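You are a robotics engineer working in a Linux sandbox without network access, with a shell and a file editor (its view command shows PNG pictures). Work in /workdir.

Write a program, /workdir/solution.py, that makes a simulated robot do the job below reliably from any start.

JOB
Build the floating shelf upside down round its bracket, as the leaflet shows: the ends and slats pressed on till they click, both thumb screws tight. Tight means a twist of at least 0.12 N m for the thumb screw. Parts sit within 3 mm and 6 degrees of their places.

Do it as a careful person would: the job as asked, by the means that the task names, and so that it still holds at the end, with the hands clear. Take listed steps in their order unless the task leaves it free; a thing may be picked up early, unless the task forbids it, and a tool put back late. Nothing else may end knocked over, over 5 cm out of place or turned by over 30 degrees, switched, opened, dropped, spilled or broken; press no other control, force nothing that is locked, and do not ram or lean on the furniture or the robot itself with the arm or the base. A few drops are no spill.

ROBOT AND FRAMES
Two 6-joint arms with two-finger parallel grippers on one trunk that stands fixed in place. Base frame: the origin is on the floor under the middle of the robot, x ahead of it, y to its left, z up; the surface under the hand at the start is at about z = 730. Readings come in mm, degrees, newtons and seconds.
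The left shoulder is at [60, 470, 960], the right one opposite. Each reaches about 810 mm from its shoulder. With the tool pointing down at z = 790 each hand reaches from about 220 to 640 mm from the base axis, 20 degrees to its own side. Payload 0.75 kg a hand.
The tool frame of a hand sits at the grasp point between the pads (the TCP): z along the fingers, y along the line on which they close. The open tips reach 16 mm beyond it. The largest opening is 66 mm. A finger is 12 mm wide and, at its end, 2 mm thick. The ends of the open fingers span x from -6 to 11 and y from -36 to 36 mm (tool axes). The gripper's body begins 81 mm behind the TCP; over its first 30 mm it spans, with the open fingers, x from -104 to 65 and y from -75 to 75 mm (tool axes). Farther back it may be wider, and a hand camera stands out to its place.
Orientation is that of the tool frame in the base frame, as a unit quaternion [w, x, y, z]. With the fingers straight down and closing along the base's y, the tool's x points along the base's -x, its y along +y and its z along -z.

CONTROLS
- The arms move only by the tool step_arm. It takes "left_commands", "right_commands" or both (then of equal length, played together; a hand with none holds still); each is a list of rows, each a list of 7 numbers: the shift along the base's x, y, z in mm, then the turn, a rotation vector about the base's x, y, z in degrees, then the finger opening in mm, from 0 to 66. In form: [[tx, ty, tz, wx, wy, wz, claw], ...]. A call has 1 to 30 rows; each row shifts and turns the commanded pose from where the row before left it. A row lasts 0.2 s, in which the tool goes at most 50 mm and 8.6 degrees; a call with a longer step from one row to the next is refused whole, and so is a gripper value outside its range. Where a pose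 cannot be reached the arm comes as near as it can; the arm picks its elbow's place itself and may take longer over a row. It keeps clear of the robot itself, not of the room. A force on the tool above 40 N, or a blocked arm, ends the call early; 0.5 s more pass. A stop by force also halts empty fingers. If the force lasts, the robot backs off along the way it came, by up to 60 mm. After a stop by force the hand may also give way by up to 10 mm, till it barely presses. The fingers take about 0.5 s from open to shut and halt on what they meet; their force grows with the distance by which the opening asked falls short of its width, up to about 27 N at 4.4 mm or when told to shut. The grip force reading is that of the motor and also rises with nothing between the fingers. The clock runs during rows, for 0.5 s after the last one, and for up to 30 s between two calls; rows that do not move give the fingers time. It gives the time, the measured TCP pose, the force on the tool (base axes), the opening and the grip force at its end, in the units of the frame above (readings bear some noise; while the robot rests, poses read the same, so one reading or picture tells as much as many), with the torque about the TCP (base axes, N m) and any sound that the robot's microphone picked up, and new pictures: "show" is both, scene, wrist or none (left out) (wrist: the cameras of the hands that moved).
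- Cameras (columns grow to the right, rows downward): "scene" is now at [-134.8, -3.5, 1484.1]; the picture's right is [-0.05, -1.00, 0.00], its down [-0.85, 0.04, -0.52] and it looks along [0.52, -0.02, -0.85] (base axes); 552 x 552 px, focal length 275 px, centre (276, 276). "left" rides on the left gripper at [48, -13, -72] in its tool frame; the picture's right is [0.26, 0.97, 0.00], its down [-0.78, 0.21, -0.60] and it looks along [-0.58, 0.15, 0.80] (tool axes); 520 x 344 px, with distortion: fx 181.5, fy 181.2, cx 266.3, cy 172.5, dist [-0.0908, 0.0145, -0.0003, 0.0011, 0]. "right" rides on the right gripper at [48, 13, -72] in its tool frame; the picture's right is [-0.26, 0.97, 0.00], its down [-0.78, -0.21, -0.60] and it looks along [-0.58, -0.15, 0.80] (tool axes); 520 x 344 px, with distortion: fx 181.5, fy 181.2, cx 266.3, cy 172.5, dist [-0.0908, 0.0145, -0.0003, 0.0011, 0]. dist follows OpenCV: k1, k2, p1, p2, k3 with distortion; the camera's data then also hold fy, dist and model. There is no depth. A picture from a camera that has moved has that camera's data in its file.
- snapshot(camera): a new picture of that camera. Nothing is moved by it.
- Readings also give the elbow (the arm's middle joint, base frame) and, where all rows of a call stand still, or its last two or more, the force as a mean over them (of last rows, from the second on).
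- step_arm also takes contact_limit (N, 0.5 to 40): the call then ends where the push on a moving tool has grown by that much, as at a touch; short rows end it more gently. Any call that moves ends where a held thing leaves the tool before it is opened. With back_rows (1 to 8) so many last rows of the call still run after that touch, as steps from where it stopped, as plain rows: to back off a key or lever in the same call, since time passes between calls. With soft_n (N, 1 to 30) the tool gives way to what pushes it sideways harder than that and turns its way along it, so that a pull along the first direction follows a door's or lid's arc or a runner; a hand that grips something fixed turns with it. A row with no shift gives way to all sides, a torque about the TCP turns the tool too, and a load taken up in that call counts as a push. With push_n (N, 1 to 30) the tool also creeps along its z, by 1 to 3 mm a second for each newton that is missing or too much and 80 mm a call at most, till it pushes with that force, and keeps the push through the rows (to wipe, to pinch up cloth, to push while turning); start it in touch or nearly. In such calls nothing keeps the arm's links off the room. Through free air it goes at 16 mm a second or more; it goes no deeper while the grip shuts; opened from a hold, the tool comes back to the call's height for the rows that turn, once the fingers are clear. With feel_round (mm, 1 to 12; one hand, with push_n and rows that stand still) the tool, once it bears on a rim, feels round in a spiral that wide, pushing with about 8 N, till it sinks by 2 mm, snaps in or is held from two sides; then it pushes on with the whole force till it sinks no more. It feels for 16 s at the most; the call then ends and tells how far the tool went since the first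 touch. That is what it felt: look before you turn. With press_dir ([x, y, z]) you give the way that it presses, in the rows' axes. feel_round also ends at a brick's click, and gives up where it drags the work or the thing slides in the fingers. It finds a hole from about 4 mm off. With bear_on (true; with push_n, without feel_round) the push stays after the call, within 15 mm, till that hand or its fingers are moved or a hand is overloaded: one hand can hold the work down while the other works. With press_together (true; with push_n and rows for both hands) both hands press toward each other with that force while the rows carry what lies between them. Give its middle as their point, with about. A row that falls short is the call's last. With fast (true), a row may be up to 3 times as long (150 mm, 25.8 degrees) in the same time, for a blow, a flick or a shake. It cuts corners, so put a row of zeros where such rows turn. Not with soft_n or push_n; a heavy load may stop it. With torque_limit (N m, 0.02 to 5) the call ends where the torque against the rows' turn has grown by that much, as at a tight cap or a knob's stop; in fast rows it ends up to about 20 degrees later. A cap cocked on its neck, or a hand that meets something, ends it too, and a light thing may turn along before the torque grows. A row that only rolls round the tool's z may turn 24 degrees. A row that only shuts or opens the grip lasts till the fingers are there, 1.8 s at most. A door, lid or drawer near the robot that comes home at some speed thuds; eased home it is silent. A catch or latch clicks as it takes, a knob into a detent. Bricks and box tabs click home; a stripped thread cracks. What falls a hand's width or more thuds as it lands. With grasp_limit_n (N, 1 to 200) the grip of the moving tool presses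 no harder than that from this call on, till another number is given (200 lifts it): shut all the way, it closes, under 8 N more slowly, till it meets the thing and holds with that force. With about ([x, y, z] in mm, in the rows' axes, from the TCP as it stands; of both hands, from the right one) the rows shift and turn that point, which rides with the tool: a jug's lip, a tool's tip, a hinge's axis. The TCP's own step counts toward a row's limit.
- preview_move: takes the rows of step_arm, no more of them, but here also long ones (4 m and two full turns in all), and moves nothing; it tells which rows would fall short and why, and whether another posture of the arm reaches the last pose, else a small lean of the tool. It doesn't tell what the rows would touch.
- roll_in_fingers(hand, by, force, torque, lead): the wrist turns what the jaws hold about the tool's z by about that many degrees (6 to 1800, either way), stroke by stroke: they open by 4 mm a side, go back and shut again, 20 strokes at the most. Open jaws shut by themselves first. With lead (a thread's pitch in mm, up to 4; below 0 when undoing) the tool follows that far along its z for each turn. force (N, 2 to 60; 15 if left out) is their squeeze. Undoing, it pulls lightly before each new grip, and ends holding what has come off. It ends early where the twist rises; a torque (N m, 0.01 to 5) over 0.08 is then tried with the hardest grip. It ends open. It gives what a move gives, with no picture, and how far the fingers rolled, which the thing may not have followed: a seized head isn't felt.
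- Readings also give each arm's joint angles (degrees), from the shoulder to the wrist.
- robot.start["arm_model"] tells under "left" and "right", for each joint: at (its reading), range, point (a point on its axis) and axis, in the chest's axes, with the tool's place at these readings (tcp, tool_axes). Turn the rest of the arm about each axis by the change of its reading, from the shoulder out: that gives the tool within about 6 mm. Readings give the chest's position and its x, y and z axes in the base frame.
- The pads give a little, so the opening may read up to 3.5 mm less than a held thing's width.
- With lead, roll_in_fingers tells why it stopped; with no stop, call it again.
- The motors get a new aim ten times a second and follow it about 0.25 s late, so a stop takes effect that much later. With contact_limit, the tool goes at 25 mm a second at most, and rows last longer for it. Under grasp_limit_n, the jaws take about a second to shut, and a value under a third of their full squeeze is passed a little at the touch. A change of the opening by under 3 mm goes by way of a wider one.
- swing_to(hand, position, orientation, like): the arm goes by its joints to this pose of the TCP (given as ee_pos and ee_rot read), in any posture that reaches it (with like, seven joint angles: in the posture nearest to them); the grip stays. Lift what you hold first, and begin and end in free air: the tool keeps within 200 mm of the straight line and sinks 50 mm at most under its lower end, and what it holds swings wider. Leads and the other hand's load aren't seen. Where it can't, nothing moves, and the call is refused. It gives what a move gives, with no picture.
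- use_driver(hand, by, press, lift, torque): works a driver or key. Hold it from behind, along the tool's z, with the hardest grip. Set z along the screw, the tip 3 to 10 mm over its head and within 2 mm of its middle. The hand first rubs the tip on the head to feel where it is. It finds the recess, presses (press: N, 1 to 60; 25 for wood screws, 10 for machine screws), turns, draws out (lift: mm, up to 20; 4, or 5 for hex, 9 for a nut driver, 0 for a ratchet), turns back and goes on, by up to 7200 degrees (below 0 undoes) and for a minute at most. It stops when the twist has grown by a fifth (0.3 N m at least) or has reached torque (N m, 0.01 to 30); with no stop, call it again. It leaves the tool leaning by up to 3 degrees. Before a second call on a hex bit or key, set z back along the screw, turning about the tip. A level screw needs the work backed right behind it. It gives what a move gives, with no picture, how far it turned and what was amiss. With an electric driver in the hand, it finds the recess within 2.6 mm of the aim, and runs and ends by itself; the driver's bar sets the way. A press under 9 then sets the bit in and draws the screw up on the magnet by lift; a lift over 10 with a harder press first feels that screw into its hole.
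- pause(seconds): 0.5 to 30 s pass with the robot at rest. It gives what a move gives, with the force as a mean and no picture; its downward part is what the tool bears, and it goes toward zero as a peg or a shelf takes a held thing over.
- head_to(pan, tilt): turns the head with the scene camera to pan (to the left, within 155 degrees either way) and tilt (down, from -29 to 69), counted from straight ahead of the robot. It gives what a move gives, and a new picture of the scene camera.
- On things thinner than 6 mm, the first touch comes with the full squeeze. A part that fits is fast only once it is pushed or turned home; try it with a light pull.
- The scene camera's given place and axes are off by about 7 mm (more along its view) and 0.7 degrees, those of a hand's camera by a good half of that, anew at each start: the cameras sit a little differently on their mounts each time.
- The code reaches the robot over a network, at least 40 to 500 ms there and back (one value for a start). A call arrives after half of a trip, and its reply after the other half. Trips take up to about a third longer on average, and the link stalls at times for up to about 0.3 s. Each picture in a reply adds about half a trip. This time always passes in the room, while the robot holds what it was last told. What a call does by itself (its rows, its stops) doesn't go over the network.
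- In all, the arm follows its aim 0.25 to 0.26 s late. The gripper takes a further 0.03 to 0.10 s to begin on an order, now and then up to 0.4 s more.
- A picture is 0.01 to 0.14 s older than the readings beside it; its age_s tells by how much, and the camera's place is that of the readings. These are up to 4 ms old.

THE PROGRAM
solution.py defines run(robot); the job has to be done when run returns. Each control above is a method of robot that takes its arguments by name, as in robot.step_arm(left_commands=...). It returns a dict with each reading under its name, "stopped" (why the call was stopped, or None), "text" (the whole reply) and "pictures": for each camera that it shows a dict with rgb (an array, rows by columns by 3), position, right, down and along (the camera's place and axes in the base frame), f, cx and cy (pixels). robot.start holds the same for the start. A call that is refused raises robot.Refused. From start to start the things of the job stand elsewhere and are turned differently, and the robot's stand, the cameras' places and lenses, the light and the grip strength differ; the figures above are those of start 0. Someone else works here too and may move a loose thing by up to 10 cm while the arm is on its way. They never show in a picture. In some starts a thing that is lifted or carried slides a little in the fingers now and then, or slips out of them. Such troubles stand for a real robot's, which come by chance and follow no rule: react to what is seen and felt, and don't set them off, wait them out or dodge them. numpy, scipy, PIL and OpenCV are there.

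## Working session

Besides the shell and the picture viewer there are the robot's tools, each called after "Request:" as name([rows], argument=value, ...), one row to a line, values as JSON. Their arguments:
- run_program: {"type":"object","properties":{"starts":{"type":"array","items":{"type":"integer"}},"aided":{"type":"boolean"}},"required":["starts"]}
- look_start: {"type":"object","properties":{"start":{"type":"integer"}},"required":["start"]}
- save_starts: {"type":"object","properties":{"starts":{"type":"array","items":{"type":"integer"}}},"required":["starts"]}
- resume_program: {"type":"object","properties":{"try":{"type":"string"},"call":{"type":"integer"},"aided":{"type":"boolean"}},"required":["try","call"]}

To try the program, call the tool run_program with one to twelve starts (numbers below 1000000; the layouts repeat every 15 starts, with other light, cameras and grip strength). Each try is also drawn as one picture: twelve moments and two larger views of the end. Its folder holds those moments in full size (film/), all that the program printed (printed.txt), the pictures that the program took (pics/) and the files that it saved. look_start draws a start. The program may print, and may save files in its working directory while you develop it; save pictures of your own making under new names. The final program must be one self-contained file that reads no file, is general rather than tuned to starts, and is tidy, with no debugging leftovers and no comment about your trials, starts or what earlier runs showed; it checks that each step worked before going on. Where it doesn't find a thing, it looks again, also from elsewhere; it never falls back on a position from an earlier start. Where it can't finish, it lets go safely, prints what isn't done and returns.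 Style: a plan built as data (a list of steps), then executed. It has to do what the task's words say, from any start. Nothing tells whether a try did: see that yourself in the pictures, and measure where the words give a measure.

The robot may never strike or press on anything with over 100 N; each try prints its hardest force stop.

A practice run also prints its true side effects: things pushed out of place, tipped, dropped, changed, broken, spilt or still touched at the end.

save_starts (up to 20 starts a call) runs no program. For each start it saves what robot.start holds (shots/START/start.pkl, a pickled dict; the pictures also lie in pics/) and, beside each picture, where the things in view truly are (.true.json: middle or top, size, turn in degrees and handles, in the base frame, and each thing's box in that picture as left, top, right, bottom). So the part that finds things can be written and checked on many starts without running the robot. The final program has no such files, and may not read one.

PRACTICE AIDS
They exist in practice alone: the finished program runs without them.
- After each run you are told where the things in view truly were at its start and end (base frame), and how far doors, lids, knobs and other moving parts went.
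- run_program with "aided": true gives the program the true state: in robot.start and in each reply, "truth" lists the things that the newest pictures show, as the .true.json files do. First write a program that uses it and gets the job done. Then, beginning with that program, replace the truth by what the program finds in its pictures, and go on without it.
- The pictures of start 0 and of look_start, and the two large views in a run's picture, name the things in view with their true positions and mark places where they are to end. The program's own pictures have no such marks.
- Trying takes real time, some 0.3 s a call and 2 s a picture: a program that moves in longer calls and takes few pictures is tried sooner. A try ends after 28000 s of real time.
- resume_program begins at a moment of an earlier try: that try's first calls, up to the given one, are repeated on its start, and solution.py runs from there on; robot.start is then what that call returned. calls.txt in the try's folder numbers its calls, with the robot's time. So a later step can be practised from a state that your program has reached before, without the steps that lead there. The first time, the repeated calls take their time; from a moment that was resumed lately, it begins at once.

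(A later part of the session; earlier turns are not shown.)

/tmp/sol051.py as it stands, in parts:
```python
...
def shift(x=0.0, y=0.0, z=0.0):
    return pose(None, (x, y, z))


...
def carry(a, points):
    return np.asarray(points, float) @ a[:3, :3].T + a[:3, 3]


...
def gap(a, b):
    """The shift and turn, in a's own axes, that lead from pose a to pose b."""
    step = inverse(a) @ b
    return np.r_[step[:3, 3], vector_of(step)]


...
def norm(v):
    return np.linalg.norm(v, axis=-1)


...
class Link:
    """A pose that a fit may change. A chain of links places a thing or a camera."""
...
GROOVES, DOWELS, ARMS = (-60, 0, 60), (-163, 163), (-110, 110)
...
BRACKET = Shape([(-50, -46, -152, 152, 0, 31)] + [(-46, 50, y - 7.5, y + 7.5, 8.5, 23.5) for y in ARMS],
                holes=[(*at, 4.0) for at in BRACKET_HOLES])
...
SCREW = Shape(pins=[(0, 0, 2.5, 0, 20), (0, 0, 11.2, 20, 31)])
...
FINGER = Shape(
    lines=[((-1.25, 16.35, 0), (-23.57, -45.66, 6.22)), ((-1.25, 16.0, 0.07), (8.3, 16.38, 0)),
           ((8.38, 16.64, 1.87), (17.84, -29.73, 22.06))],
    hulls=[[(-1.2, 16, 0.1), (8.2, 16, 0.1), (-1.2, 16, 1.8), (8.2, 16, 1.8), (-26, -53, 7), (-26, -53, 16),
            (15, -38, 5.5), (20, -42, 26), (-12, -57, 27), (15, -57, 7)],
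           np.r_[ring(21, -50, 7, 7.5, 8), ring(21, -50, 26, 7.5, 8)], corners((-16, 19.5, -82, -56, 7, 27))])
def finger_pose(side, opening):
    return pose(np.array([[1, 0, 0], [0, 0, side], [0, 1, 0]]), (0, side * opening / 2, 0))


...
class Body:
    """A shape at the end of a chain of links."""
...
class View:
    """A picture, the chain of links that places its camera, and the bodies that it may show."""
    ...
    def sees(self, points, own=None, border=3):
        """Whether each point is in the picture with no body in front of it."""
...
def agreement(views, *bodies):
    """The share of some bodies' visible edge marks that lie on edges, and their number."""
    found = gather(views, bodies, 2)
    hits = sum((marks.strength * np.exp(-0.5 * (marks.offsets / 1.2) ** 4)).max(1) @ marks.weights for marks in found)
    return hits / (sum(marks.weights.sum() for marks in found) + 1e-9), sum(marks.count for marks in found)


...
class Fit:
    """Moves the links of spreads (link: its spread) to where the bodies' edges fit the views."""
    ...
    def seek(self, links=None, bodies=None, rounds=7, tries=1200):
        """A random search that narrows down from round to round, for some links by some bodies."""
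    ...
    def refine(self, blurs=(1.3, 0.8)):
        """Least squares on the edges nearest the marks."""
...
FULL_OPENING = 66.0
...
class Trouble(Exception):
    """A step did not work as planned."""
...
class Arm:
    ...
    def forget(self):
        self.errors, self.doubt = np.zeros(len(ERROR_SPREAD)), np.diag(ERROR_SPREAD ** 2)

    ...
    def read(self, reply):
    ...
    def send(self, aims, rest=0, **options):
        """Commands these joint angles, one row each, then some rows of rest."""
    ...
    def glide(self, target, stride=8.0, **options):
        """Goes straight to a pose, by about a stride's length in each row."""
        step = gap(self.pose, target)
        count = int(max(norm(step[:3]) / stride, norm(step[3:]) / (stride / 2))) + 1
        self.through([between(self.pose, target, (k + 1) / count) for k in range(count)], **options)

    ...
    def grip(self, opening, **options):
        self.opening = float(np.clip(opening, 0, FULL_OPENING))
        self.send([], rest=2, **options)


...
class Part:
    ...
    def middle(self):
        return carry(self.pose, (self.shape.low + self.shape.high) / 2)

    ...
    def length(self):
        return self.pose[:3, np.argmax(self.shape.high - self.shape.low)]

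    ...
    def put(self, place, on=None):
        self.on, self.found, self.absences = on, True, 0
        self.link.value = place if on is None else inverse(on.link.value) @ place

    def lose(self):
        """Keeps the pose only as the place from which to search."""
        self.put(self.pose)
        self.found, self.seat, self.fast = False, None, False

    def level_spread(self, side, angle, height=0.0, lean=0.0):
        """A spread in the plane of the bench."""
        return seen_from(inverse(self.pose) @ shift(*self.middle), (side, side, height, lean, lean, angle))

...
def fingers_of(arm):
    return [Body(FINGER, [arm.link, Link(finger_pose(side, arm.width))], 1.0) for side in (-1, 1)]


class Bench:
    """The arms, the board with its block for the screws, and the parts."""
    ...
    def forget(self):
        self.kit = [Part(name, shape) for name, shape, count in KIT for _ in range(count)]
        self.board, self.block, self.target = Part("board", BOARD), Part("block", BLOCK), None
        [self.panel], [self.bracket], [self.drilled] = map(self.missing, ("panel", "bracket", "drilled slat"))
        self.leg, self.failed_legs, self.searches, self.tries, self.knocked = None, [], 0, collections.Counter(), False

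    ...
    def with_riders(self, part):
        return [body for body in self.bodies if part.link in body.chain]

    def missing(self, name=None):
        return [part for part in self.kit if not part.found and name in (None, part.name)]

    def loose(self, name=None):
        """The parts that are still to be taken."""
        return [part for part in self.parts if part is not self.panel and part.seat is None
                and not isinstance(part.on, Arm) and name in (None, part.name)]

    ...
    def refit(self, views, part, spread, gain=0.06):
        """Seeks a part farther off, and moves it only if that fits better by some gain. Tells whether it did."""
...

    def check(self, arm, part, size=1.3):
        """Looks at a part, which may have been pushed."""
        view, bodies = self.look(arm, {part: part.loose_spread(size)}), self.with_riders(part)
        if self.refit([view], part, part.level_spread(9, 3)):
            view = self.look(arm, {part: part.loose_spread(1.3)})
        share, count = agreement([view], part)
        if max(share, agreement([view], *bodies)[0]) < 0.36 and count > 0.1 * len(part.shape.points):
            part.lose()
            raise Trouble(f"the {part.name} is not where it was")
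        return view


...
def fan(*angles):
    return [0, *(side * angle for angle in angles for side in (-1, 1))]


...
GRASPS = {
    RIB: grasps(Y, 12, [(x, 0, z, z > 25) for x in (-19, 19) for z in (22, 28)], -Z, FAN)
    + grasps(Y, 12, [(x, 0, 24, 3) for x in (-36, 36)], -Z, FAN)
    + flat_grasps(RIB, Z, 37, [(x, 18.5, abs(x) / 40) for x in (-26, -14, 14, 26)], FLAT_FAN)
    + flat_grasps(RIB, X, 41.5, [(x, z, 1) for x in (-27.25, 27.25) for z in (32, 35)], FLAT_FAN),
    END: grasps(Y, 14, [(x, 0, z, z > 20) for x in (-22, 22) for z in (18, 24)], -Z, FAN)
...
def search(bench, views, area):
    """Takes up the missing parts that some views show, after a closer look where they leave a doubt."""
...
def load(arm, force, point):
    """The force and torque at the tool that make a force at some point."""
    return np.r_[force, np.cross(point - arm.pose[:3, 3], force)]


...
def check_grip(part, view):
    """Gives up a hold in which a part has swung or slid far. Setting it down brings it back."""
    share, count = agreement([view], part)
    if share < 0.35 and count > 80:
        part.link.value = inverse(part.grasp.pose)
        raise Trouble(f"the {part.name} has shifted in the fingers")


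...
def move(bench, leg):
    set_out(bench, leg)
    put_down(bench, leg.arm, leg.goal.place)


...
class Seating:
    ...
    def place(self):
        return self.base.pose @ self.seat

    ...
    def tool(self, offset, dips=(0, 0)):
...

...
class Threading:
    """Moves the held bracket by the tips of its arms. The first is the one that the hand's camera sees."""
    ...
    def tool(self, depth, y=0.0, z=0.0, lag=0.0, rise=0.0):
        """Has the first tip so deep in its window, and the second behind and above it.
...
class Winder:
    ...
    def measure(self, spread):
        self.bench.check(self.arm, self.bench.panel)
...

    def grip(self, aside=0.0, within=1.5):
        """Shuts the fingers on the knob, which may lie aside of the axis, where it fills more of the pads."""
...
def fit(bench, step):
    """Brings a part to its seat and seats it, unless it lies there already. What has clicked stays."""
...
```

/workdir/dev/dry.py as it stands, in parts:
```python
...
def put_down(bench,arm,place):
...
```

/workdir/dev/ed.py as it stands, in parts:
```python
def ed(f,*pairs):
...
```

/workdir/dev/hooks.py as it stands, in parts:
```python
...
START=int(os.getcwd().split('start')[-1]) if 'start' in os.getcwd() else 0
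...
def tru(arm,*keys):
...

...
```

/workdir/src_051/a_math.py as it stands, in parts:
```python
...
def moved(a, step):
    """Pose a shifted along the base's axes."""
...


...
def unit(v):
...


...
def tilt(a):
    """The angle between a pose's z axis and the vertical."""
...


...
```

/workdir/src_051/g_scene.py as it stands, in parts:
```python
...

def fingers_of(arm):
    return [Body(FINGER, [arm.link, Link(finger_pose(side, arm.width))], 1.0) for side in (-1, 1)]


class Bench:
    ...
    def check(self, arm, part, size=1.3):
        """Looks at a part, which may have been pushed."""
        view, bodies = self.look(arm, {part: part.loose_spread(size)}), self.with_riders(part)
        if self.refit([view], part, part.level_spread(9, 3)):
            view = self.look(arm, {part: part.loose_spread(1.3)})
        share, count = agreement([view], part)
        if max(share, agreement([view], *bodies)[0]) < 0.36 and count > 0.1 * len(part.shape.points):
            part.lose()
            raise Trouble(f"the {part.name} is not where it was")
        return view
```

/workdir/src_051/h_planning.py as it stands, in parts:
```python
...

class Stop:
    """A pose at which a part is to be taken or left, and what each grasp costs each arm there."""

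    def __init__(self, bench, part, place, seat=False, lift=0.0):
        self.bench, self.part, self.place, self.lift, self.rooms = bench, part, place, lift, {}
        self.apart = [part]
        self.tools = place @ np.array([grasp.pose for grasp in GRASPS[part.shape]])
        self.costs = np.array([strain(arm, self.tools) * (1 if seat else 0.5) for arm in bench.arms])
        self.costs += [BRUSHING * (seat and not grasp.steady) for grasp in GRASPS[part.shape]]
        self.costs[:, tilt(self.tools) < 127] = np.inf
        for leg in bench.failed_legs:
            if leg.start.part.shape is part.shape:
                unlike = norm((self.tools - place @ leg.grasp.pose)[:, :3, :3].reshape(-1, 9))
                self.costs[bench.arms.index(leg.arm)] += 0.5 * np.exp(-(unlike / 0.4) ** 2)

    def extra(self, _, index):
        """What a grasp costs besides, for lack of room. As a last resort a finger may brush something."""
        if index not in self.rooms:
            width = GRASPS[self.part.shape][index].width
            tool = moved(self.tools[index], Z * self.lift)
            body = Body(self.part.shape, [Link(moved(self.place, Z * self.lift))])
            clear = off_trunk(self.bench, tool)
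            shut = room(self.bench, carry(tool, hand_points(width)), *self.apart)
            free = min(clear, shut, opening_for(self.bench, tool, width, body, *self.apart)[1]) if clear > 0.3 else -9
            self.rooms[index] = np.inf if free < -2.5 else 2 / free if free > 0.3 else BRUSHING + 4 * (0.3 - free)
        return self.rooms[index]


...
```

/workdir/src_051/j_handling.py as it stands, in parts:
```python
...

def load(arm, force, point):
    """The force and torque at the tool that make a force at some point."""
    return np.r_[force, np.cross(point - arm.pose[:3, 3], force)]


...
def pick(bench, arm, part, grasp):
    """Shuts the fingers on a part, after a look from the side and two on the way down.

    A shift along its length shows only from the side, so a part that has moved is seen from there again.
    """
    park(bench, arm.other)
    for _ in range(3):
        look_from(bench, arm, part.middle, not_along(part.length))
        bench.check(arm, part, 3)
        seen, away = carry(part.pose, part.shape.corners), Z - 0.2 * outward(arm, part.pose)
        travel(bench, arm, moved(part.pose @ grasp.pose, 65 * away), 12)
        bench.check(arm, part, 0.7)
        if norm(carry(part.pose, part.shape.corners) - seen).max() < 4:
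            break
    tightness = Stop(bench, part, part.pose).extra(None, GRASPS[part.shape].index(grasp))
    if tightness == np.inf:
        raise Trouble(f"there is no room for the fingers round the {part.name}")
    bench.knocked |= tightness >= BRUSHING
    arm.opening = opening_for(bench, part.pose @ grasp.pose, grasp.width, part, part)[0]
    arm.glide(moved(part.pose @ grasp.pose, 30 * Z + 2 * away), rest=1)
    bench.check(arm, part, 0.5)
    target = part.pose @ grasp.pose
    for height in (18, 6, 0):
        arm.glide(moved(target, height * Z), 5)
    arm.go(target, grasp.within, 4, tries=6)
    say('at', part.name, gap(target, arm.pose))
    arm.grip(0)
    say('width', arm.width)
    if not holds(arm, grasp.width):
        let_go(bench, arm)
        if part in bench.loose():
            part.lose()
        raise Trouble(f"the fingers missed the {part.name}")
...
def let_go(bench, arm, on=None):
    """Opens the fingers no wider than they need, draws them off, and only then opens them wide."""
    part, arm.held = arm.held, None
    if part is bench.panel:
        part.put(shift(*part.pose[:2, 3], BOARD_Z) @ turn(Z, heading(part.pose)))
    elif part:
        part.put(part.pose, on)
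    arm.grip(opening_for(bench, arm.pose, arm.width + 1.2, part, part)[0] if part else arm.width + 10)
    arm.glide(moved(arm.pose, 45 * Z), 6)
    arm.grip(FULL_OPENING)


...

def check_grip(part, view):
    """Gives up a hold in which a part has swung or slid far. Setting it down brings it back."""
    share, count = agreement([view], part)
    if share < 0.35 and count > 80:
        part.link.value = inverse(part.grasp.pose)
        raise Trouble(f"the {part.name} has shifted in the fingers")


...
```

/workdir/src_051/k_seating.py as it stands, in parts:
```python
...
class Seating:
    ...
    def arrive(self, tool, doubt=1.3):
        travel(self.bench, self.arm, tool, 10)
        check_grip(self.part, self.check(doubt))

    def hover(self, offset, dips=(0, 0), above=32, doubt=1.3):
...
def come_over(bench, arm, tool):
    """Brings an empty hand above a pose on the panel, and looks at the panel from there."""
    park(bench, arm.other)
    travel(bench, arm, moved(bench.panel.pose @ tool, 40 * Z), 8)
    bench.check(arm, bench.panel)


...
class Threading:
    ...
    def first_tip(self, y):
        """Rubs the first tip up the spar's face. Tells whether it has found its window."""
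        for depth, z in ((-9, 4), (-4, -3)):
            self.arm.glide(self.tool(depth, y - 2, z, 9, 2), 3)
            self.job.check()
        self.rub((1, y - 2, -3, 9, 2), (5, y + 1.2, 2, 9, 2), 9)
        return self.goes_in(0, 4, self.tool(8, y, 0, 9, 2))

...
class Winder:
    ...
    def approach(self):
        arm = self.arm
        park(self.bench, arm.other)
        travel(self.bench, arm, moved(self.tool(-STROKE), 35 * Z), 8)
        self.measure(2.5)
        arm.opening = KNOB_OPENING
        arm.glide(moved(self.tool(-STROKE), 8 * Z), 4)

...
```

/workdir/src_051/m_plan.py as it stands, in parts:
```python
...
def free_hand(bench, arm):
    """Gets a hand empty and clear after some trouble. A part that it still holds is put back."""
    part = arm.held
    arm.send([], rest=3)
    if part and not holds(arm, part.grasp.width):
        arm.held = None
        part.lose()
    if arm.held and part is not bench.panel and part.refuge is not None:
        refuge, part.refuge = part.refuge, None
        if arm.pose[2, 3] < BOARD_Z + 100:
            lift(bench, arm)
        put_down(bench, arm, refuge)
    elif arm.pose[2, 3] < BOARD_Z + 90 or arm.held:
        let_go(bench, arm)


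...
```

View /workdir/pics/a.png

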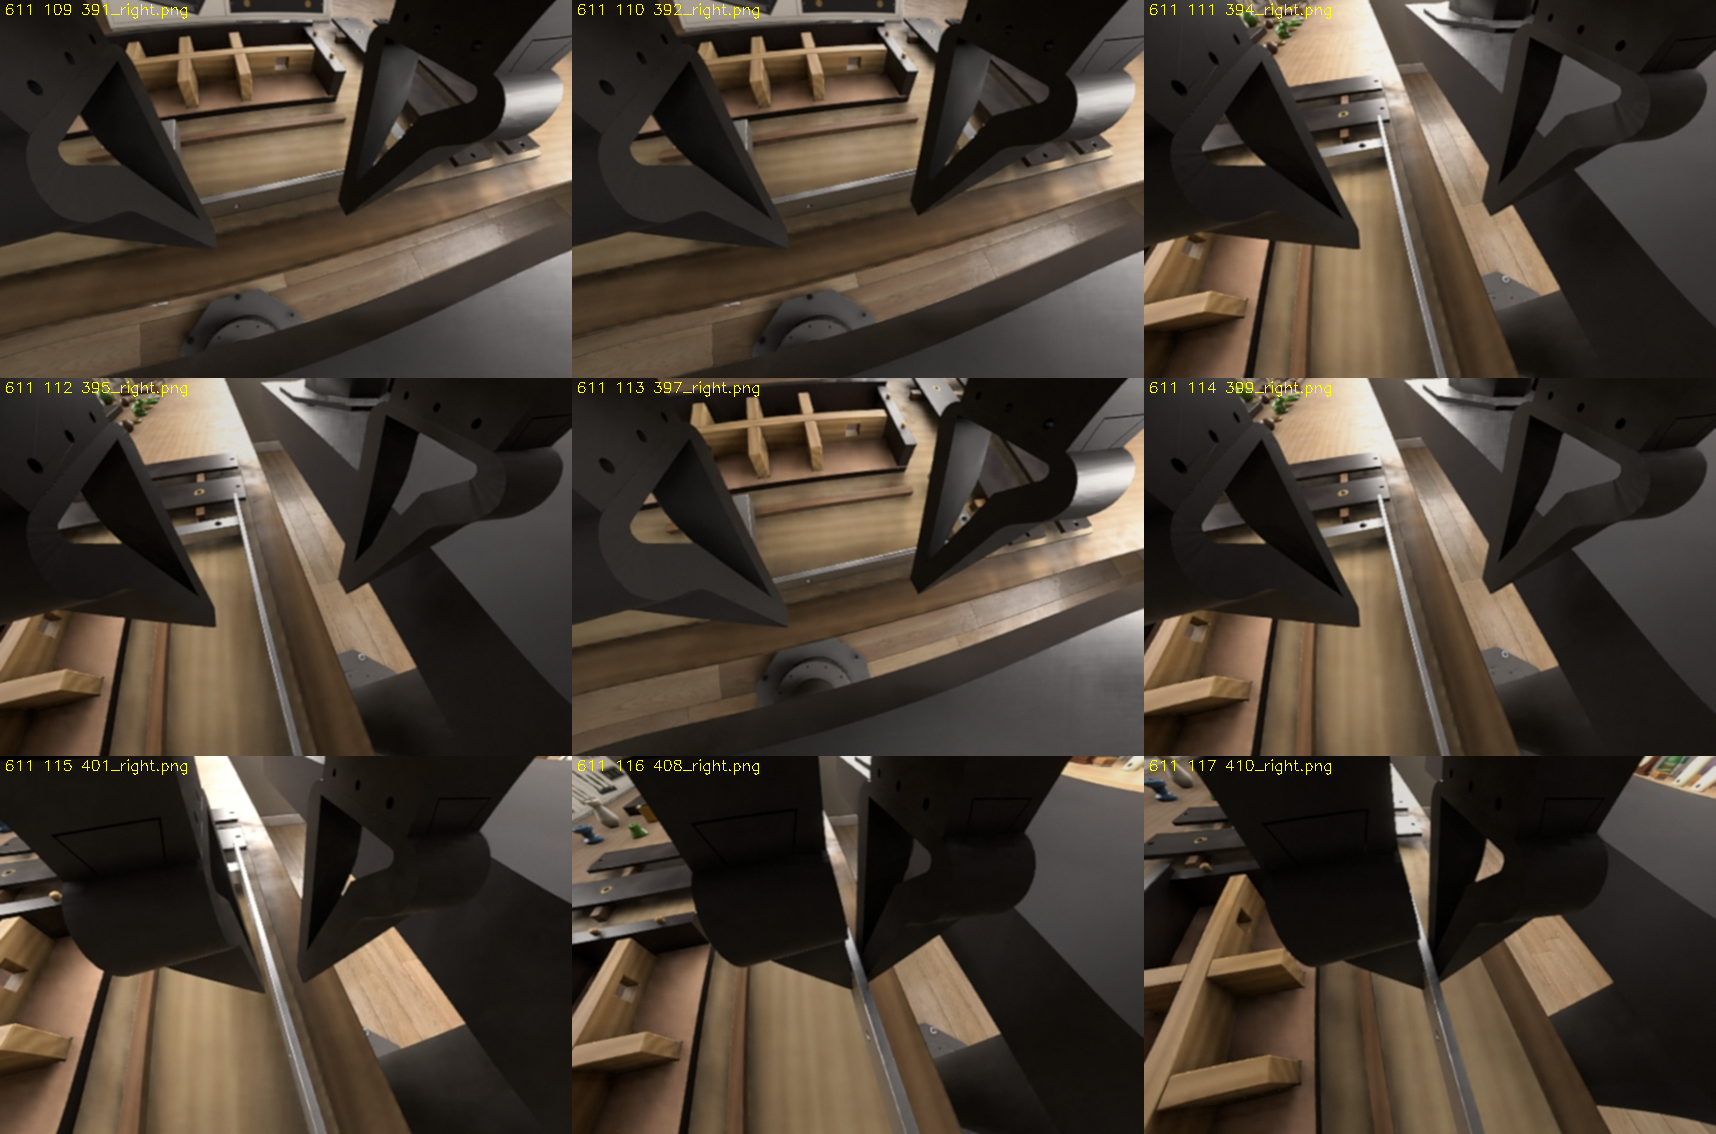

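```bash
cd /workdir; for d in runs/04[89]* runs/050*; do echo -n "$(basename $d):$(ls $d/v*.pkl 2>/dev/null | wc -l) "; done; echo; grep -n "def try_out" -A16 src/i1_finding.py; grep -n "def assembly" -A14 src/i1_finding.py; grep -n "def merit\|def score\|def enough" -A14 src/i1_finding.py | head -60; cat dev/ed.py; grep -A7 "LEG bracket" runs/050_start405/dev.txt | cut -c1-170
```

```text
048_start225:0 048_start226:0 048_start230:0 048_start232:0 048_start238:0 048_start4000:0 048_start4001:0 048_start4500:0 049_start301:0 049_start302:0 049_start303:0 049_start304:0 049_start305:698 049_start307:388 049_start308:0 049_start310:0 049_start311:0 049_start313:0 049_start314:0 049_start5002:0 050_start405:222 050_start408:218 050_start409:237 050_start410:229 050_start411:215 050_start412:265 050_start413:283 050_start414:215 050_start415:344 050_start416:302 050_start417:229 050_start419:240 
271:def try_out(views, part, spread):
272-    """Fits a part that the views do not yet hold, and tells how well they bear it out."""
273-    views = [copy.copy(view) for view in views]
274-    for view in views:
275-        view.bodies = [*view.bodies, part]
276-    Fit(views, [part], {part.link: part.level_spread(*spread)}).seek(rounds=4, tries=400).refine()
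277-    share, count = agreement(views, part)
278-    return share * count / (count + 8)
279-
280-
281-def wrong_shade(views, part):
282-    """By how much a part is too light or too dark for its kind. A slat is pale underneath."""
283-    top = max((carry(part.pose, hull) for hull in part.shape.hulls), key=lambda hull: np.ptp(hull, axis=0).max())
284-    points, misses = (top + 2 * top.mean(0)) / 3, []
285-    for view in views:
286-        columns, rows = view.pixels(points).round().clip(0, view.size - 1).astype(int).T
287-        ratio = np.median(view.rgb[rows, columns].mean(1)) / np.percentile(view.rgb.mean(2), 70)
293:def assembly(bench):
294-    """The shape of the panel with all that is seated on it."""
295-    placed = [(PANEL, np.eye(4))] + [(part.shape, part.link.value) for part in bench.seated]
296-    return Shape(lines=[edge for shape, place in placed for edge in carry(place, shape.edges)],
297-                 hulls=[carry(place, hull) for shape, place in placed for hull in shape.hulls])
298-
299-
300-def may_have_tumbled(bench, part):
301-    """Whether a part was lost, or was sought in vain before."""
302-    return part is not bench.panel and (part.seen_before or bench.searches > 0)
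303-
304-
305-def may_rest(bench, kind, face, level, floor):
306-    """Over which floors a missing part may rest so. Only one that fell lies on its back, or on the shelf."""
307-    if level > BOARD_Z + 30:
103:    def score(self, points, steps):
104-        """How strongly an edge runs along each step, at each point."""
105-        (x, y, z), (dx, dy, dz) = (np.moveaxis(np.float32(a) @ np.float32(self.lens.T), -1, 0)
106-                                   for a in (points - np.float32(self.eye), steps))
107-        x, y = x / np.maximum(z, 1), y / np.maximum(z, 1)
108-        ways = (np.arctan2(dy - y * dz, dx - x * dz) * (BINS / np.pi) + (BINS + 0.5)).astype(np.int32) % BINS
109-        x, y = ((a + 0.5).clip(0, size - 1).astype(np.int32) for a, size in zip((x, y), self.SIZE))
110-        return self.field[ways, x, y] * np.float32(0.01)
111-
112-
113-class Chart:
114-    """What some views show, laid out on level planes over an area (x0, x1, y0, y1)."""
115-
116-    def __init__(self, views, area, step):
117-        self.views, self.step, self.layers = views, step, {}
--
361:def enough(bench):
362-    """The score at which a part counts as found. It is lower after searches in vain."""
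363-    return max(0.5 - 0.04 * bench.searches, 0.38)
364-
365-
366-def chart_of(bench, views, area):
367-    """A chart of what the views show besides the things that are known."""
368-    for view in views:
369-        view.bodies = [body for body in bench.bodies if not isinstance(body.on, Arm)] + view.fingers
370-    return Chart(views, area, 2.5)
371-
372-
373-def find_parts(bench, views, area):
374-    """Takes up the missing parts that the views show well, and gives names and places that are in doubt."""
375-    doubts = []
def ed(f,*pairs):
    f='/workdir/src/'+f if '/' not in f else f
    import glob
    f=glob.glob(f+'*')[0]; t=open(f).read()
    for a,b in zip(pairs[::2],pairs[1::2]):
        assert t.count(a)==1,(t.count(a),a)
        t=t.replace(a,b)
    open(f,'w').write(t)
def fn(f,name,new,end=None):
    "replaces a top-level def/class or (indented) method by name"
    import glob,re
    f=glob.glob('/workdir/src/'+f+'*')[0]; t=open(f).read()
    m=list(re.finditer(r'^( *)(def|class) %s\b'%name,t,re.M)); assert len(m)==1,(name,len(m)); m=m[0]
    e=re.compile(r'\n\n+ {0,%d}\S'%len(m[1])).search(t,m.end())
    while e and len(m[1])==0 and t[e.start():e.end()].count('\n')<3: e=re.compile(r'\n\n+\S').search(t,e.end())
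    open(f,'w').write(t[:m.start()]+new.strip('\n')+(t[e.start():] if e else '\n'))
[709 c394] LEG bracket 2.00 right Stop [-48. -25. 26. -122. -122. -11.] [445.32 -40.51 749.3] -0.40
[720 c397]  look 116 r 0.1s [0.5 0.8 0.1 -0. 0.1 -0.2] P0.72/222 B0.62/310 bracket:0.77/145[-0. -0.8 0. 0. 0. 0.4] E[13.7 4. 0.5] t0.0/0
[724 c399]  look 117 r 0.1s [0.3 -0.7 -0.1 -0. -0. -0.1] P0.79/123 B0.57/199 bracket:0.89/243[0.3 -0.4 0. 0. 0. -0.3] E[14. 3.6 0.5] t0.0/0
[727 c401]  look 118 r 0.1s [0.2 -0.2 -0.1 0. 0. -0.1] P0.76/118 B0.69/184 bracket:0.74/215[-0.3 -0.1 0. 0. 0. -0.1] E[13.7 3.4 0.5] t0.0/0
[733 c405] at bracket [0.29 -0.02 0.69 -0.03 0.04 0.11]
[734 c406] width 3.50
[737 c408]  look 119 r 0.1s [-0.3 -0.4 -0.3 -0. 0. 0.] P0.84/121 B0.63/174 bracket:0.83/102[-0.2 0.4 -0.2 0. 0.3 0.4] E[13.6 4.3 -0.1] t0.2/0
[739 c410]  look 120 r 0.2s [-0.1 0.6 0.2 -0.1 0.1 0.1] P0.84/131 B0.84/158 panel:0.84/131[0.6 -0.6 0. 0. 0. -0.] E[13.7 2.5 0.] t0.0/0 bracket:0.81/102[-0. 0. -0.1 -0. 0
```

```bash
cd /workdir; export OMP_NUM_THREADS=1 OPENBLAS_NUM_THREADS=1; rm -f runs/049*/v*.pkl runs/049*/v*.jpg; python - <<'E'
exec(open('/workdir/dev/ed.py').read())
ed('g_','''    def check(self, arm, part, size=1.3):
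''','''    def seek_along(self, views, part):
        """A part that was moved along its length still fits with its long edges, so such moves are tried out."""
        bodies, kept, sizes = self.with_riders(part), part.link.value, part.shape.high - part.shape.low
        trials = [(agreement(views, *bodies)[0] + 0.06, kept)]
        for step in fan(15, 32, 49, 66, 83, 100)[1:]:
            if abs(step) < sizes.max() - 30:
                part.link.value = kept @ shift(*step * (sizes == sizes.max()))
                Fit(views, bodies, {part.link: part.level_spread(5, 1.2)}).seek(rounds=4, tries=400).refine()
                share, count = agreement(views, *bodies)
                trials.append((share * count / (count + 4), part.link.value))
        part.link.value = max(trials, key=lambda trial: trial[0])[1]
        say('along', part.name, np.round([score for score, _ in trials], 2), gap(kept, part.link.value))

    def check(self, arm, part, size=1.3):
''')
E
cat dev/build.py; python dev/build.py z dev/hooks.py; cp solution.py /tmp/dev_sol.py; cp /tmp/sol051.py solution.py
cat > dev/along.py <<'E'
import sys,glob,types,time
exec(open('/tmp/dev_sol.py').read())
def say(*a): pass
def load_views(d,ns,name):
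    Ps=[pickle.load(open('%s/v%03d.pkl'%(d,n),'rb')) for n in ns]; P=Ps[-1]
    b=Bench.__new__(Bench); b.forget(); b.board.put(P['board']); b.block.put(P['block'])
    for n,p,on in sorted(P['parts'],key=lambda x:x[0]!='panel'): b.missing(n)[0].put(p,b.panel if on=='panel' else None)
    vs=[]
    for Q in Ps:
        arm=types.SimpleNamespace(link=Link(Q['tool']),mount=Link(Q['mount']),width=Q['width'])
        vs.append(View(dict(rgb=Q['rgb'],f=Q['focal'][0],fy=Q['focal'][1],cx=Q['centre'][0]+.5,cy=Q['centre'][1]+.5,dist=Q['dist']),[arm.link,arm.mount],b.bodies,fingers_of(arm)))
    part=min([p for p in b.parts if p.name==name],key=lambda p:norm(p.middle[:2]-P['tool'][:2,3]))
    return b,vs,part
def picks(d):
    L=open(d+'/dev.txt').read().split('\n')
    for i,l in enumerate(L):
        if (m:=re.search(r'LEG ([a-z ]+) \d',l)) and 'screw' not in m[1]:
            ns=[]
            for k in L[i+1:]:
                if '  look' in k: ns.append(int(k.split()[3]))
                elif 'along' not in k: break
            if len(ns)==3 and '] at' in k: yield m[1],ns[:2]
rng=np.random.default_rng(0); out=[]
for d in sys.argv[2:]:
    for name,ns in picks(d):
        b,vs,p=load_views(d,ns,name); true=p.link.value; sizes=p.shape.high-p.shape.low
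        err=lambda: norm(carry(p.link.value,p.shape.corners)-carry(true,p.shape.corners)).max()
        for step in (0,rng.uniform(22,100)*(sizes.max()>200 or .6),-rng.uniform(22,100)*(sizes.max()>200 or .6)):
            row=[d[-3:],ns[0],name,round(step)]
            for V in ([vs[0]],[vs[1]],vs):
                p.link.value=true@shift(*step*(sizes==sizes.max()))
                b.refit(V[-1:],p,p.level_spread(9,3)); sh=agreement(V[-1:],p)[0]; e0=err()
                t=time.process_time(); b.seek_along(V,p); row.append((round(sh,2),round(e0),round(err()),round(agreement(V,p)[0],2),round(time.process_time()-t,1)))
            out.append(row)
pickle.dump(out,open(sys.argv[1],'wb'))
E
time (python dev/along.py /tmp/a1.pkl runs/050_start{405,408,409,410,411,412} & python dev/along.py /tmp/a2.pkl runs/050_start{413,414,415,416,417,419}; wait)
cat > /tmp/al.py <<'E'
import pickle,collections,numpy as np
R=pickle.load(open('/tmp/a1.pkl','rb'))+pickle.load(open('/tmp/a2.pkl','rb'))
for k,n in enumerate(('side','approach','both')):
    print(n,'false moves',[(r[:3],tuple(map(float,r[4+k]))) for r in R if r[3]==0 and r[4+k][2]>4],'of',sum(r[3]==0 for r in R),'cpu',np.mean([r[4+k][4] for r in R]).round(2))
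    C=collections.defaultdict(lambda:[0,0,0])
    for r in R:
        if r[3]:
            sh,e0,e1,_,_=r[4+k]; c=C[r[2]]; c[0]+=1; c[1]+=int(sh>=.36 and e0>6); c[2]+=int(sh>=.36 and e1>6)
    print('  n / unnoticed before / unnoticed now',dict(C))
E
python /tmp/al.py
```

```text
import glob,sys
# build.py [upto-letter] [extra files]: concatenates src into solution.py
up=sys.argv[1] if len(sys.argv)>1 else 'z'
t=''.join(open(f).read().rstrip('\n')+'\n\n\n' for f in sorted(glob.glob('/workdir/src/*.py')) if f.split('/')[-1][0]<=up)+''.join(open(f).read().rstrip('\n')+'\n\n\n' for f in sys.argv[2:])
open('/workdir/solution.py','w').write(t.rstrip('\n')+'\n'); compile(t,'solution.py','exec'); print(t.count('\n'),'lines')
3247 lines
side false moves [] of 143 cpu 0.14
  n / unnoticed before / unnoticed now {'rib': [100, 74, 2], 'spar': [24, 24, 4], 'end': [78, 48, 1], 'bracket': [34, 16, 1], 'plain slat': [24, 24, 22], 'drilled slat': [26, 23, 6]}
approach false moves [] of 143 cpu 0.14
  n / unnoticed before / unnoticed now {'rib': [100, 81, 4], 'spar': [24, 23, 14], 'end': [78, 39, 1], 'bracket': [34, 16, 0], 'plain slat': [24, 20, 0], 'drilled slat': [26, 6, 0]}
both false moves [] of 143 cpu 0.23
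  n / unnoticed before / unnoticed now {'rib': [100, 81, 0], 'spar': [24, 23, 0], 'end': [78, 39, 0], 'bracket': [34, 16, 0], 'plain slat': [24, 20, 0], 'drilled slat': [26, 6, 0]}
real	2m8.588s
user	4m4.577s
sys	0m0.887s
```

```bash
cd /workdir; export OMP_NUM_THREADS=1 OPENBLAS_NUM_THREADS=1; sed -n '1,/^def picks/p' dev/along.py | head -n -1 > dev/along2.py; cat >> dev/along2.py <<'E'
rng=np.random.default_rng(0); out=[]
for d in sys.argv[2:]:
    last=None
    for l in open(d+'/dev.txt'):
        if 'STEP' in l: what=l.split('STEP ')[1].strip(); k=0
        if '  look' in l and ' panel:' in l:
            k+=1
            if k>2: continue
            n=int(l.split()[3]); b,vs,p=load_views(d,[n],'panel'); true=p.link.value
            err=lambda: norm(carry(p.link.value,p.shape.corners)-carry(true,p.shape.corners)).max()
            for step in (0,rng.uniform(22,100)*rng.choice([-1,1]))[:3-k]:
                p.link.value=true@shift(y=step); B=b.with_riders(p)
                if step: b.refit(vs,p,p.level_spread(9,3))
                sh=max(agreement(vs,p)[0],agreement(vs,*B)[0]); s0=agreement(vs,*B)[0]; e0=err(); t=time.process_time(); b.seek_along(vs,p)
                out.append((d[-3:],n,what,k,round(step),float(round(sh,2)),round(e0),round(err()),float(round(s0,2)),float(round(agreement(vs,*B)[0],2)),time.process_time()-t))
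pickle.dump(out,open(sys.argv[1],'wb'))
E
time (python dev/along2.py /tmp/a1.pkl runs/050_start{405,409,410,412} & python dev/along2.py /tmp/a2.pkl runs/050_start{413,414,416,417}; wait)
python - <<'E'
import pickle,collections,numpy as np
R=pickle.load(open('/tmp/a1.pkl','rb'))+pickle.load(open('/tmp/a2.pkl','rb'))
print('false',[r[:10] for r in R if r[4]==0 and r[7]>3],'of',sum(r[4]==0 for r in R),'cpu',np.mean([r[-1] for r in R]))
C=collections.defaultdict(lambda:[0,0,0,[],[]])
for r in R:
    c=C[r[2]]
    if r[4]: c[0]+=1; c[1]+=int(r[5]>=.36 and r[6]>6); c[2]+=int(r[5]>=.36 and r[7]>6); c[3]+=[r[8]]*(r[6]>6)
    else: c[4].append(r[8])
for k,c in C.items(): print(k,c[:3],'shifted max',max(c[3],default=0),'true min/med',min(c[4]),np.median(c[4]).round(2))
E
```

```text
false [] of 256 cpu 1.052001504484375
slide the panel within reach of both hands [8, 8, 0] shifted max 0.74 true min/med 0.73 0.82
set the right rib in its groove [8, 5, 0] shifted max 0.57 true min/med 0.66 0.73
set the middle rib in its groove [8, 1, 0] shifted max 0.46 true min/med 0.64 0.68
set the left rib in its groove [8, 2, 0] shifted max 0.39 true min/med 0.64 0.7
set the spar across the ribs [8, 8, 4] shifted max 0.86 true min/med 0.65 0.75
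set the right end on its dowels [8, 4, 0] shifted max 0.55 true min/med 0.61 0.69
set the left end on its dowels [8, 7, 0] shifted max 0.6 true min/med 0.66 0.77
slide the bracket through the spar [8, 8, 0] shifted max 0.53 true min/med 0.57 0.7
set the plain slat on its dowels [8, 8, 1] shifted max 0.71 true min/med 0.71 0.78
press the plain slat till it clicks [8, 8, 0] shifted max 0.4 true min/med 0.6 0.71
set the drilled slat on its dowels [8, 8, 1] shifted max 0.69 true min/med 0.72 0.81
press the drilled slat till it clicks [8, 3, 0] shifted max 0.35 true min/med 0.69 0.77
put the right thumb screw in [8, 6, 0] shifted max 0.58 true min/med 0.65 0.74
tighten the right thumb screw [8, 1, 0] shifted max 0.36 true min/med 0.68 0.74
put the left thumb screw in [8, 8, 0] shifted max 0.57 true min/med 0.66 0.76
tighten the left thumb screw [8, 5, 0] shifted max 0.47 true min/med 0.66 0.75
real	3m42.352s
user	7m15.064s
sys	0m1.497s
```

```bash
cd /workdir; export OMP_NUM_THREADS=1 OPENBLAS_NUM_THREADS=1; sed -n 81,96p src/a_math.py; python - <<'E'
exec(open('/workdir/dev/ed.py').read())
ed('g_','''        """A part that was moved along its length still fits with its long edges, so such moves are tried out."""
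''','''        """Tries out moves of a part along its length, after which its long edges still fit. Tells of such a move."""
''','''gap(kept, part.link.value))

    def check(''','''gap(kept, part.link.value))
        return part.link.value is not kept

    def check(''','''            raise Trouble(f"the {part.name} is not where it was")
        return view
''','''            raise Trouble(f"the {part.name} is not where it was")
        return view

    def check_panel(self, arm, size=1.3):
        """The first look at the panel after the arm was on its way."""
        view, seen = self.check(arm, self.panel, size), self.panel.pose
        if self.seek_along([view], self.panel) and norm(gap(seen, self.panel.pose)[:3]) > 8:
            raise Trouble("the panel has been moved")
        return view
''','''def fingers_of(arm):
    return [Body(FINGER, [arm.link, Link(finger_pose(side, arm.width))], 1.0) for side in (-1, 1)]
''','''def fingers_at(link, opening):
    return [Body(FINGER, [link, Link(finger_pose(side, opening))], 1.0) for side in (-1, 1)]


def fingers_of(arm):
    return fingers_at(arm.link, arm.width)
''')
ed('h_','''class Stop:
''','''def blind_spots(arm):
    """For each grasp of the bracket, how many spots along its arms the hand's camera does not see."""
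    picture, spots = arm.robot.start["pictures"][arm.hand], np.array(list(itertools.product((-20, 10, 45), ARMS, [23])))
    hands = [(Link(grasp.pose), grasp.width) for grasp in GRASPS[BRACKET]]
    return [sum(~View(picture, [hand, arm.mount], [], fingers_at(hand, width)).sees(spots)) for hand, width in hands]


class Stop:
''','''        self.costs[:, tilt(self.tools) < 127] = np.inf
''','''        if seat and part.shape is BRACKET:
            self.costs += 0.5 * np.array([blind_spots(arm) for arm in bench.arms])
        self.costs[:, tilt(self.tools) < 127] = np.inf
''')
ed('j_','''def load(arm, force, point):
''','''def upward(tool):
    """The steepest way along the pads. On it, open fingers pass a part that leans."""
    return unit(Z - tool[:3, 1] * tool[2, 1])


def load(arm, force, point):
''','''    A shift along its length shows only from the side, so a part that has moved is seen from there again.
''','''    A shift along its length may show only from the side, so a part that has moved is seen from there again.
''','''        bench.check(arm, part, 3)
        seen, away =''','''        side_view = bench.check(arm, part, 3)
        bench.seek_along([side_view], part)
        seen, away =''','''        bench.check(arm, part, 0.7)
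''','''        near_view = bench.check(arm, part, 0.7)
        for views in ([side_view, near_view], [near_view]):
            bench.seek_along(views, part)
''','''    arm.glide(moved(part.pose @ grasp.pose, 30 * Z + 2 * away), rest=1)
''','''    arm.glide(moved(part.pose @ grasp.pose, 30 * upward(part.pose @ grasp.pose) + 2 * away), rest=1)
''','''        arm.glide(moved(target, height * Z), 5)
''','''        arm.glide(moved(target, height * upward(target)), 5)
''','''    arm.glide(moved(arm.pose, 45 * Z), 6)
    arm.grip(FULL_OPENING)
''','''    arm.glide(moved(arm.pose, 45 * upward(arm.pose)), 6)
    arm.grip(FULL_OPENING)
''','''def check_grip(part, view):''','''def check_grip(part, view, least=0.35):''','''    if share < 0.35 and count > 80:''','''    if share < least and count > 80:''')
ed('k_','''        check_grip(self.part, self.check(doubt))
''','''        on_panel = self.base is self.bench.panel
        check_grip(self.part, self.bench.check_panel(self.arm, doubt) if on_panel else self.check())
''','''40 * Z), 8)
    bench.check(arm, bench.panel)
''','''40 * Z), 8)
    bench.check_panel(arm)
''','''            self.arm.glide(self.tool(depth, y - 2, z, 9, 2), 3)
            self.job.check()
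''','''            self.arm.glide(self.tool(depth, y - 2, z, 9, 2), 3)
            check_grip(self.job.part, self.job.check(), 0.45)
''','''35 * Z), 8)
        self.measure(2.5)
''','''35 * Z), 8)
        self.bench.check_panel(arm)
        self.measure(2.5)
''')
ed('m_','''        put_down(bench, arm, refuge)
''','''        put_down(bench, arm, refuge)
        if part.shape is not SCREW:
            part.lose()
''','''A part that it still holds is put back."""''','''A part that it still holds is put back, and sought anew."""''')
E
cat >> dev/hooks.py <<'E'

# ---- practice only: starts 6000..6999 shift the belief about parts along their length; 6500+ leave the bracket propped on a rib
if 6000<=START<7000:
    _rng=np.random.default_rng(START); _fetch=fetch; DID={}
    def fetch(bench,name,seat,lift_by=0.0):
        if name not in DID and name!='thumb screw':
            DID[name]=1
            for p in bench.loose(name)[:1]:
                d=_rng.uniform(25,70 if name not in('rib','end') else 45)*(_rng.choice([-1,1]) if 'slat' not in name else np.sign(p.length[0])); p.put(moved(p.pose,d*p.length*(1,1,0))); say('SHIFTED',name,d)
        return _fetch(bench,name,seat,lift_by)
    if START>=6500:
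        _tip=Threading.first_tip
        def _prop(self,y):
            if 'p' not in DID:
                DID['p']=1; a=self.arm; s=self.job.place[:3,1]*50*(-1)**START
                a.glide(moved(self.tool(-14,0,28),s),5); a.glide(moved(self.tool(-14,0,18),s),5,rest=1); a.grip(25); a.send([],rest=3); a.glide(moved(a.pose,45*Z),6); say('PROPPED',tru(a,'bracket','panel'))
                raise Trouble('propped on purpose')
            return _tip(self,y)
        Threading.first_tip=_prop
E
python dev/build.py z dev/hooks.py; cat dev/dry.py | head -60
```

```text
def norm(v):
    return np.linalg.norm(v, axis=-1)


def unit(v):
    return v / (norm(v)[..., None] + 1e-12)


def heading(a):
    return np.degrees(np.arctan2(a[1, 0], a[0, 0]))


def tilt(a):
    """The angle between a pose's z axis and the vertical."""
    return np.degrees(np.arccos(a[..., 2, 2].clip(-1, 1)))

3299 lines
exec(open('/workdir/dev/lib.py').read())
import json
def tru(*a): return ''
def true_part_pose(x):
    n=x['name']; c=np.array(x['centre'],float); nm,sh=[(a,b) for a,b,_ in KIT if a in n][0]
    R=turn(Z,x['yaw']+(90 if sh in (RIB,END,PANEL,BRACKET) else 0))
    if x['tilt']:
        if sh is SCREW: R=turn(Z,TILTWAY(c))@turn(Y,x['tilt'])
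        elif sh is BRACKET: R=R@turn(Y,x['tilt'])
        elif sh is RIB: R=turn(Z,-90)@turn(X,90)
        else: R=R@turn(X,90)
    return nm,shift(*c)@R@shift(*-(sh.low+sh.high)/2)
def fake(s,noise=0):
    f=glob.glob(f'shots/{s}/**/*scene*.true.json',recursive=True)
    th=json.load(open(f[0])); th=th if isinstance(th,list) else th.get('things',th)
    st=pickle.load(open(f'shots/{s}/start.pkl','rb'))
    class R: start=st
    b=Bench(R); bd=[x for x in th if 'board' in x['name']][0]; b.board.put(shift(*bd['centre'][:2],739)@turn(Z,bd['yaw']+90))
    b.block.put(b.board.pose@BLOCK_PLACE)
    global TILTWAY
    TILTWAY=lambda c: 180 if c[0]-bd["centre"][0]>170 else 270
    for x in th:
        if any(a in x['name'] for a,*_ in KIT):
            nm,P=true_part_pose(x); b.missing(nm)[0].put(P)
    b.surveys=1; return b
LEGS=[]
def set_out(bench,leg):
    part=leg.start.part; x=''
    if isinstance(leg.start,Passing):
        _,given,place=leg.start.ways[bench.arms.index(leg.arm),GRASPS[part.shape].index(leg.grasp)]
        x='PASS'; say(leg.arm.other.joints_for(place@given.pose),leg.arm.joints_for(place@leg.grasp.pose),hands_apart(given.pose,given.width,leg.grasp.pose,leg.grasp.width+16))
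    LEGS.append('%s%s:%s%.0f'%(x,part.name[0],leg.arm.hand[0].upper(),leg.cost)); leg.arm.held=part
def put_down(bench,arm,place):
    LEGS[-1]+='>(%d,%d)'%tuple(carry(inverse(bench.board.pose),place[:3,3])[:2]); arm.held.put(place); arm.held=None
real_confirm=confirm_panel
def confirm_panel(bench,arm=None): bench.knocked=False
def drag(bench,t):
    leg=best_leg(Stop(bench,bench.panel,bench.panel.pose),Stop(bench,bench.panel,t,lift=80)); LEGS.append('DRAG%d:%.0f'%(round(gap(bench.board.pose,t)[1]),leg.cost)); bench.panel.put(t)
if __name__=='__main__':
  for s in [int(a) for a in sys.argv[1:] if a[0]!='-']:
    b=fake(s); t=time.process_time(); LEGS.clear()
    try:
        while (step:=next_step(b)):
            if step.act is fit:
                arm,seat=fetch(b,step.name,step.seat,step.lift); p=arm.held; arm.held=None; p.put(b.panel.pose@seat@shift(z=-20*(p.shape is SCREW)),b.panel); p.seat=step.seat; p.fast=True
                if p is b.bracket: LEGS.append('REGRIP%.0f'%best_leg(Stop(b,b.bracket,b.bracket.pose),Stop(b,b.bracket,b.bracket.pose)).cost)
            elif step.act is line_up: LEGS.append('REGRIP%.0f'%best_leg(Stop(b,b.bracket,b.bracket.pose),Stop(b,b.bracket,b.bracket.pose)).cost)
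            else: step.act(b,step)
    except Trouble as e: LEGS.append('TROUBLE '+str(e))
    print(s,'%.0fs'%(time.process_time()-t),*LEGS,flush=True)
```

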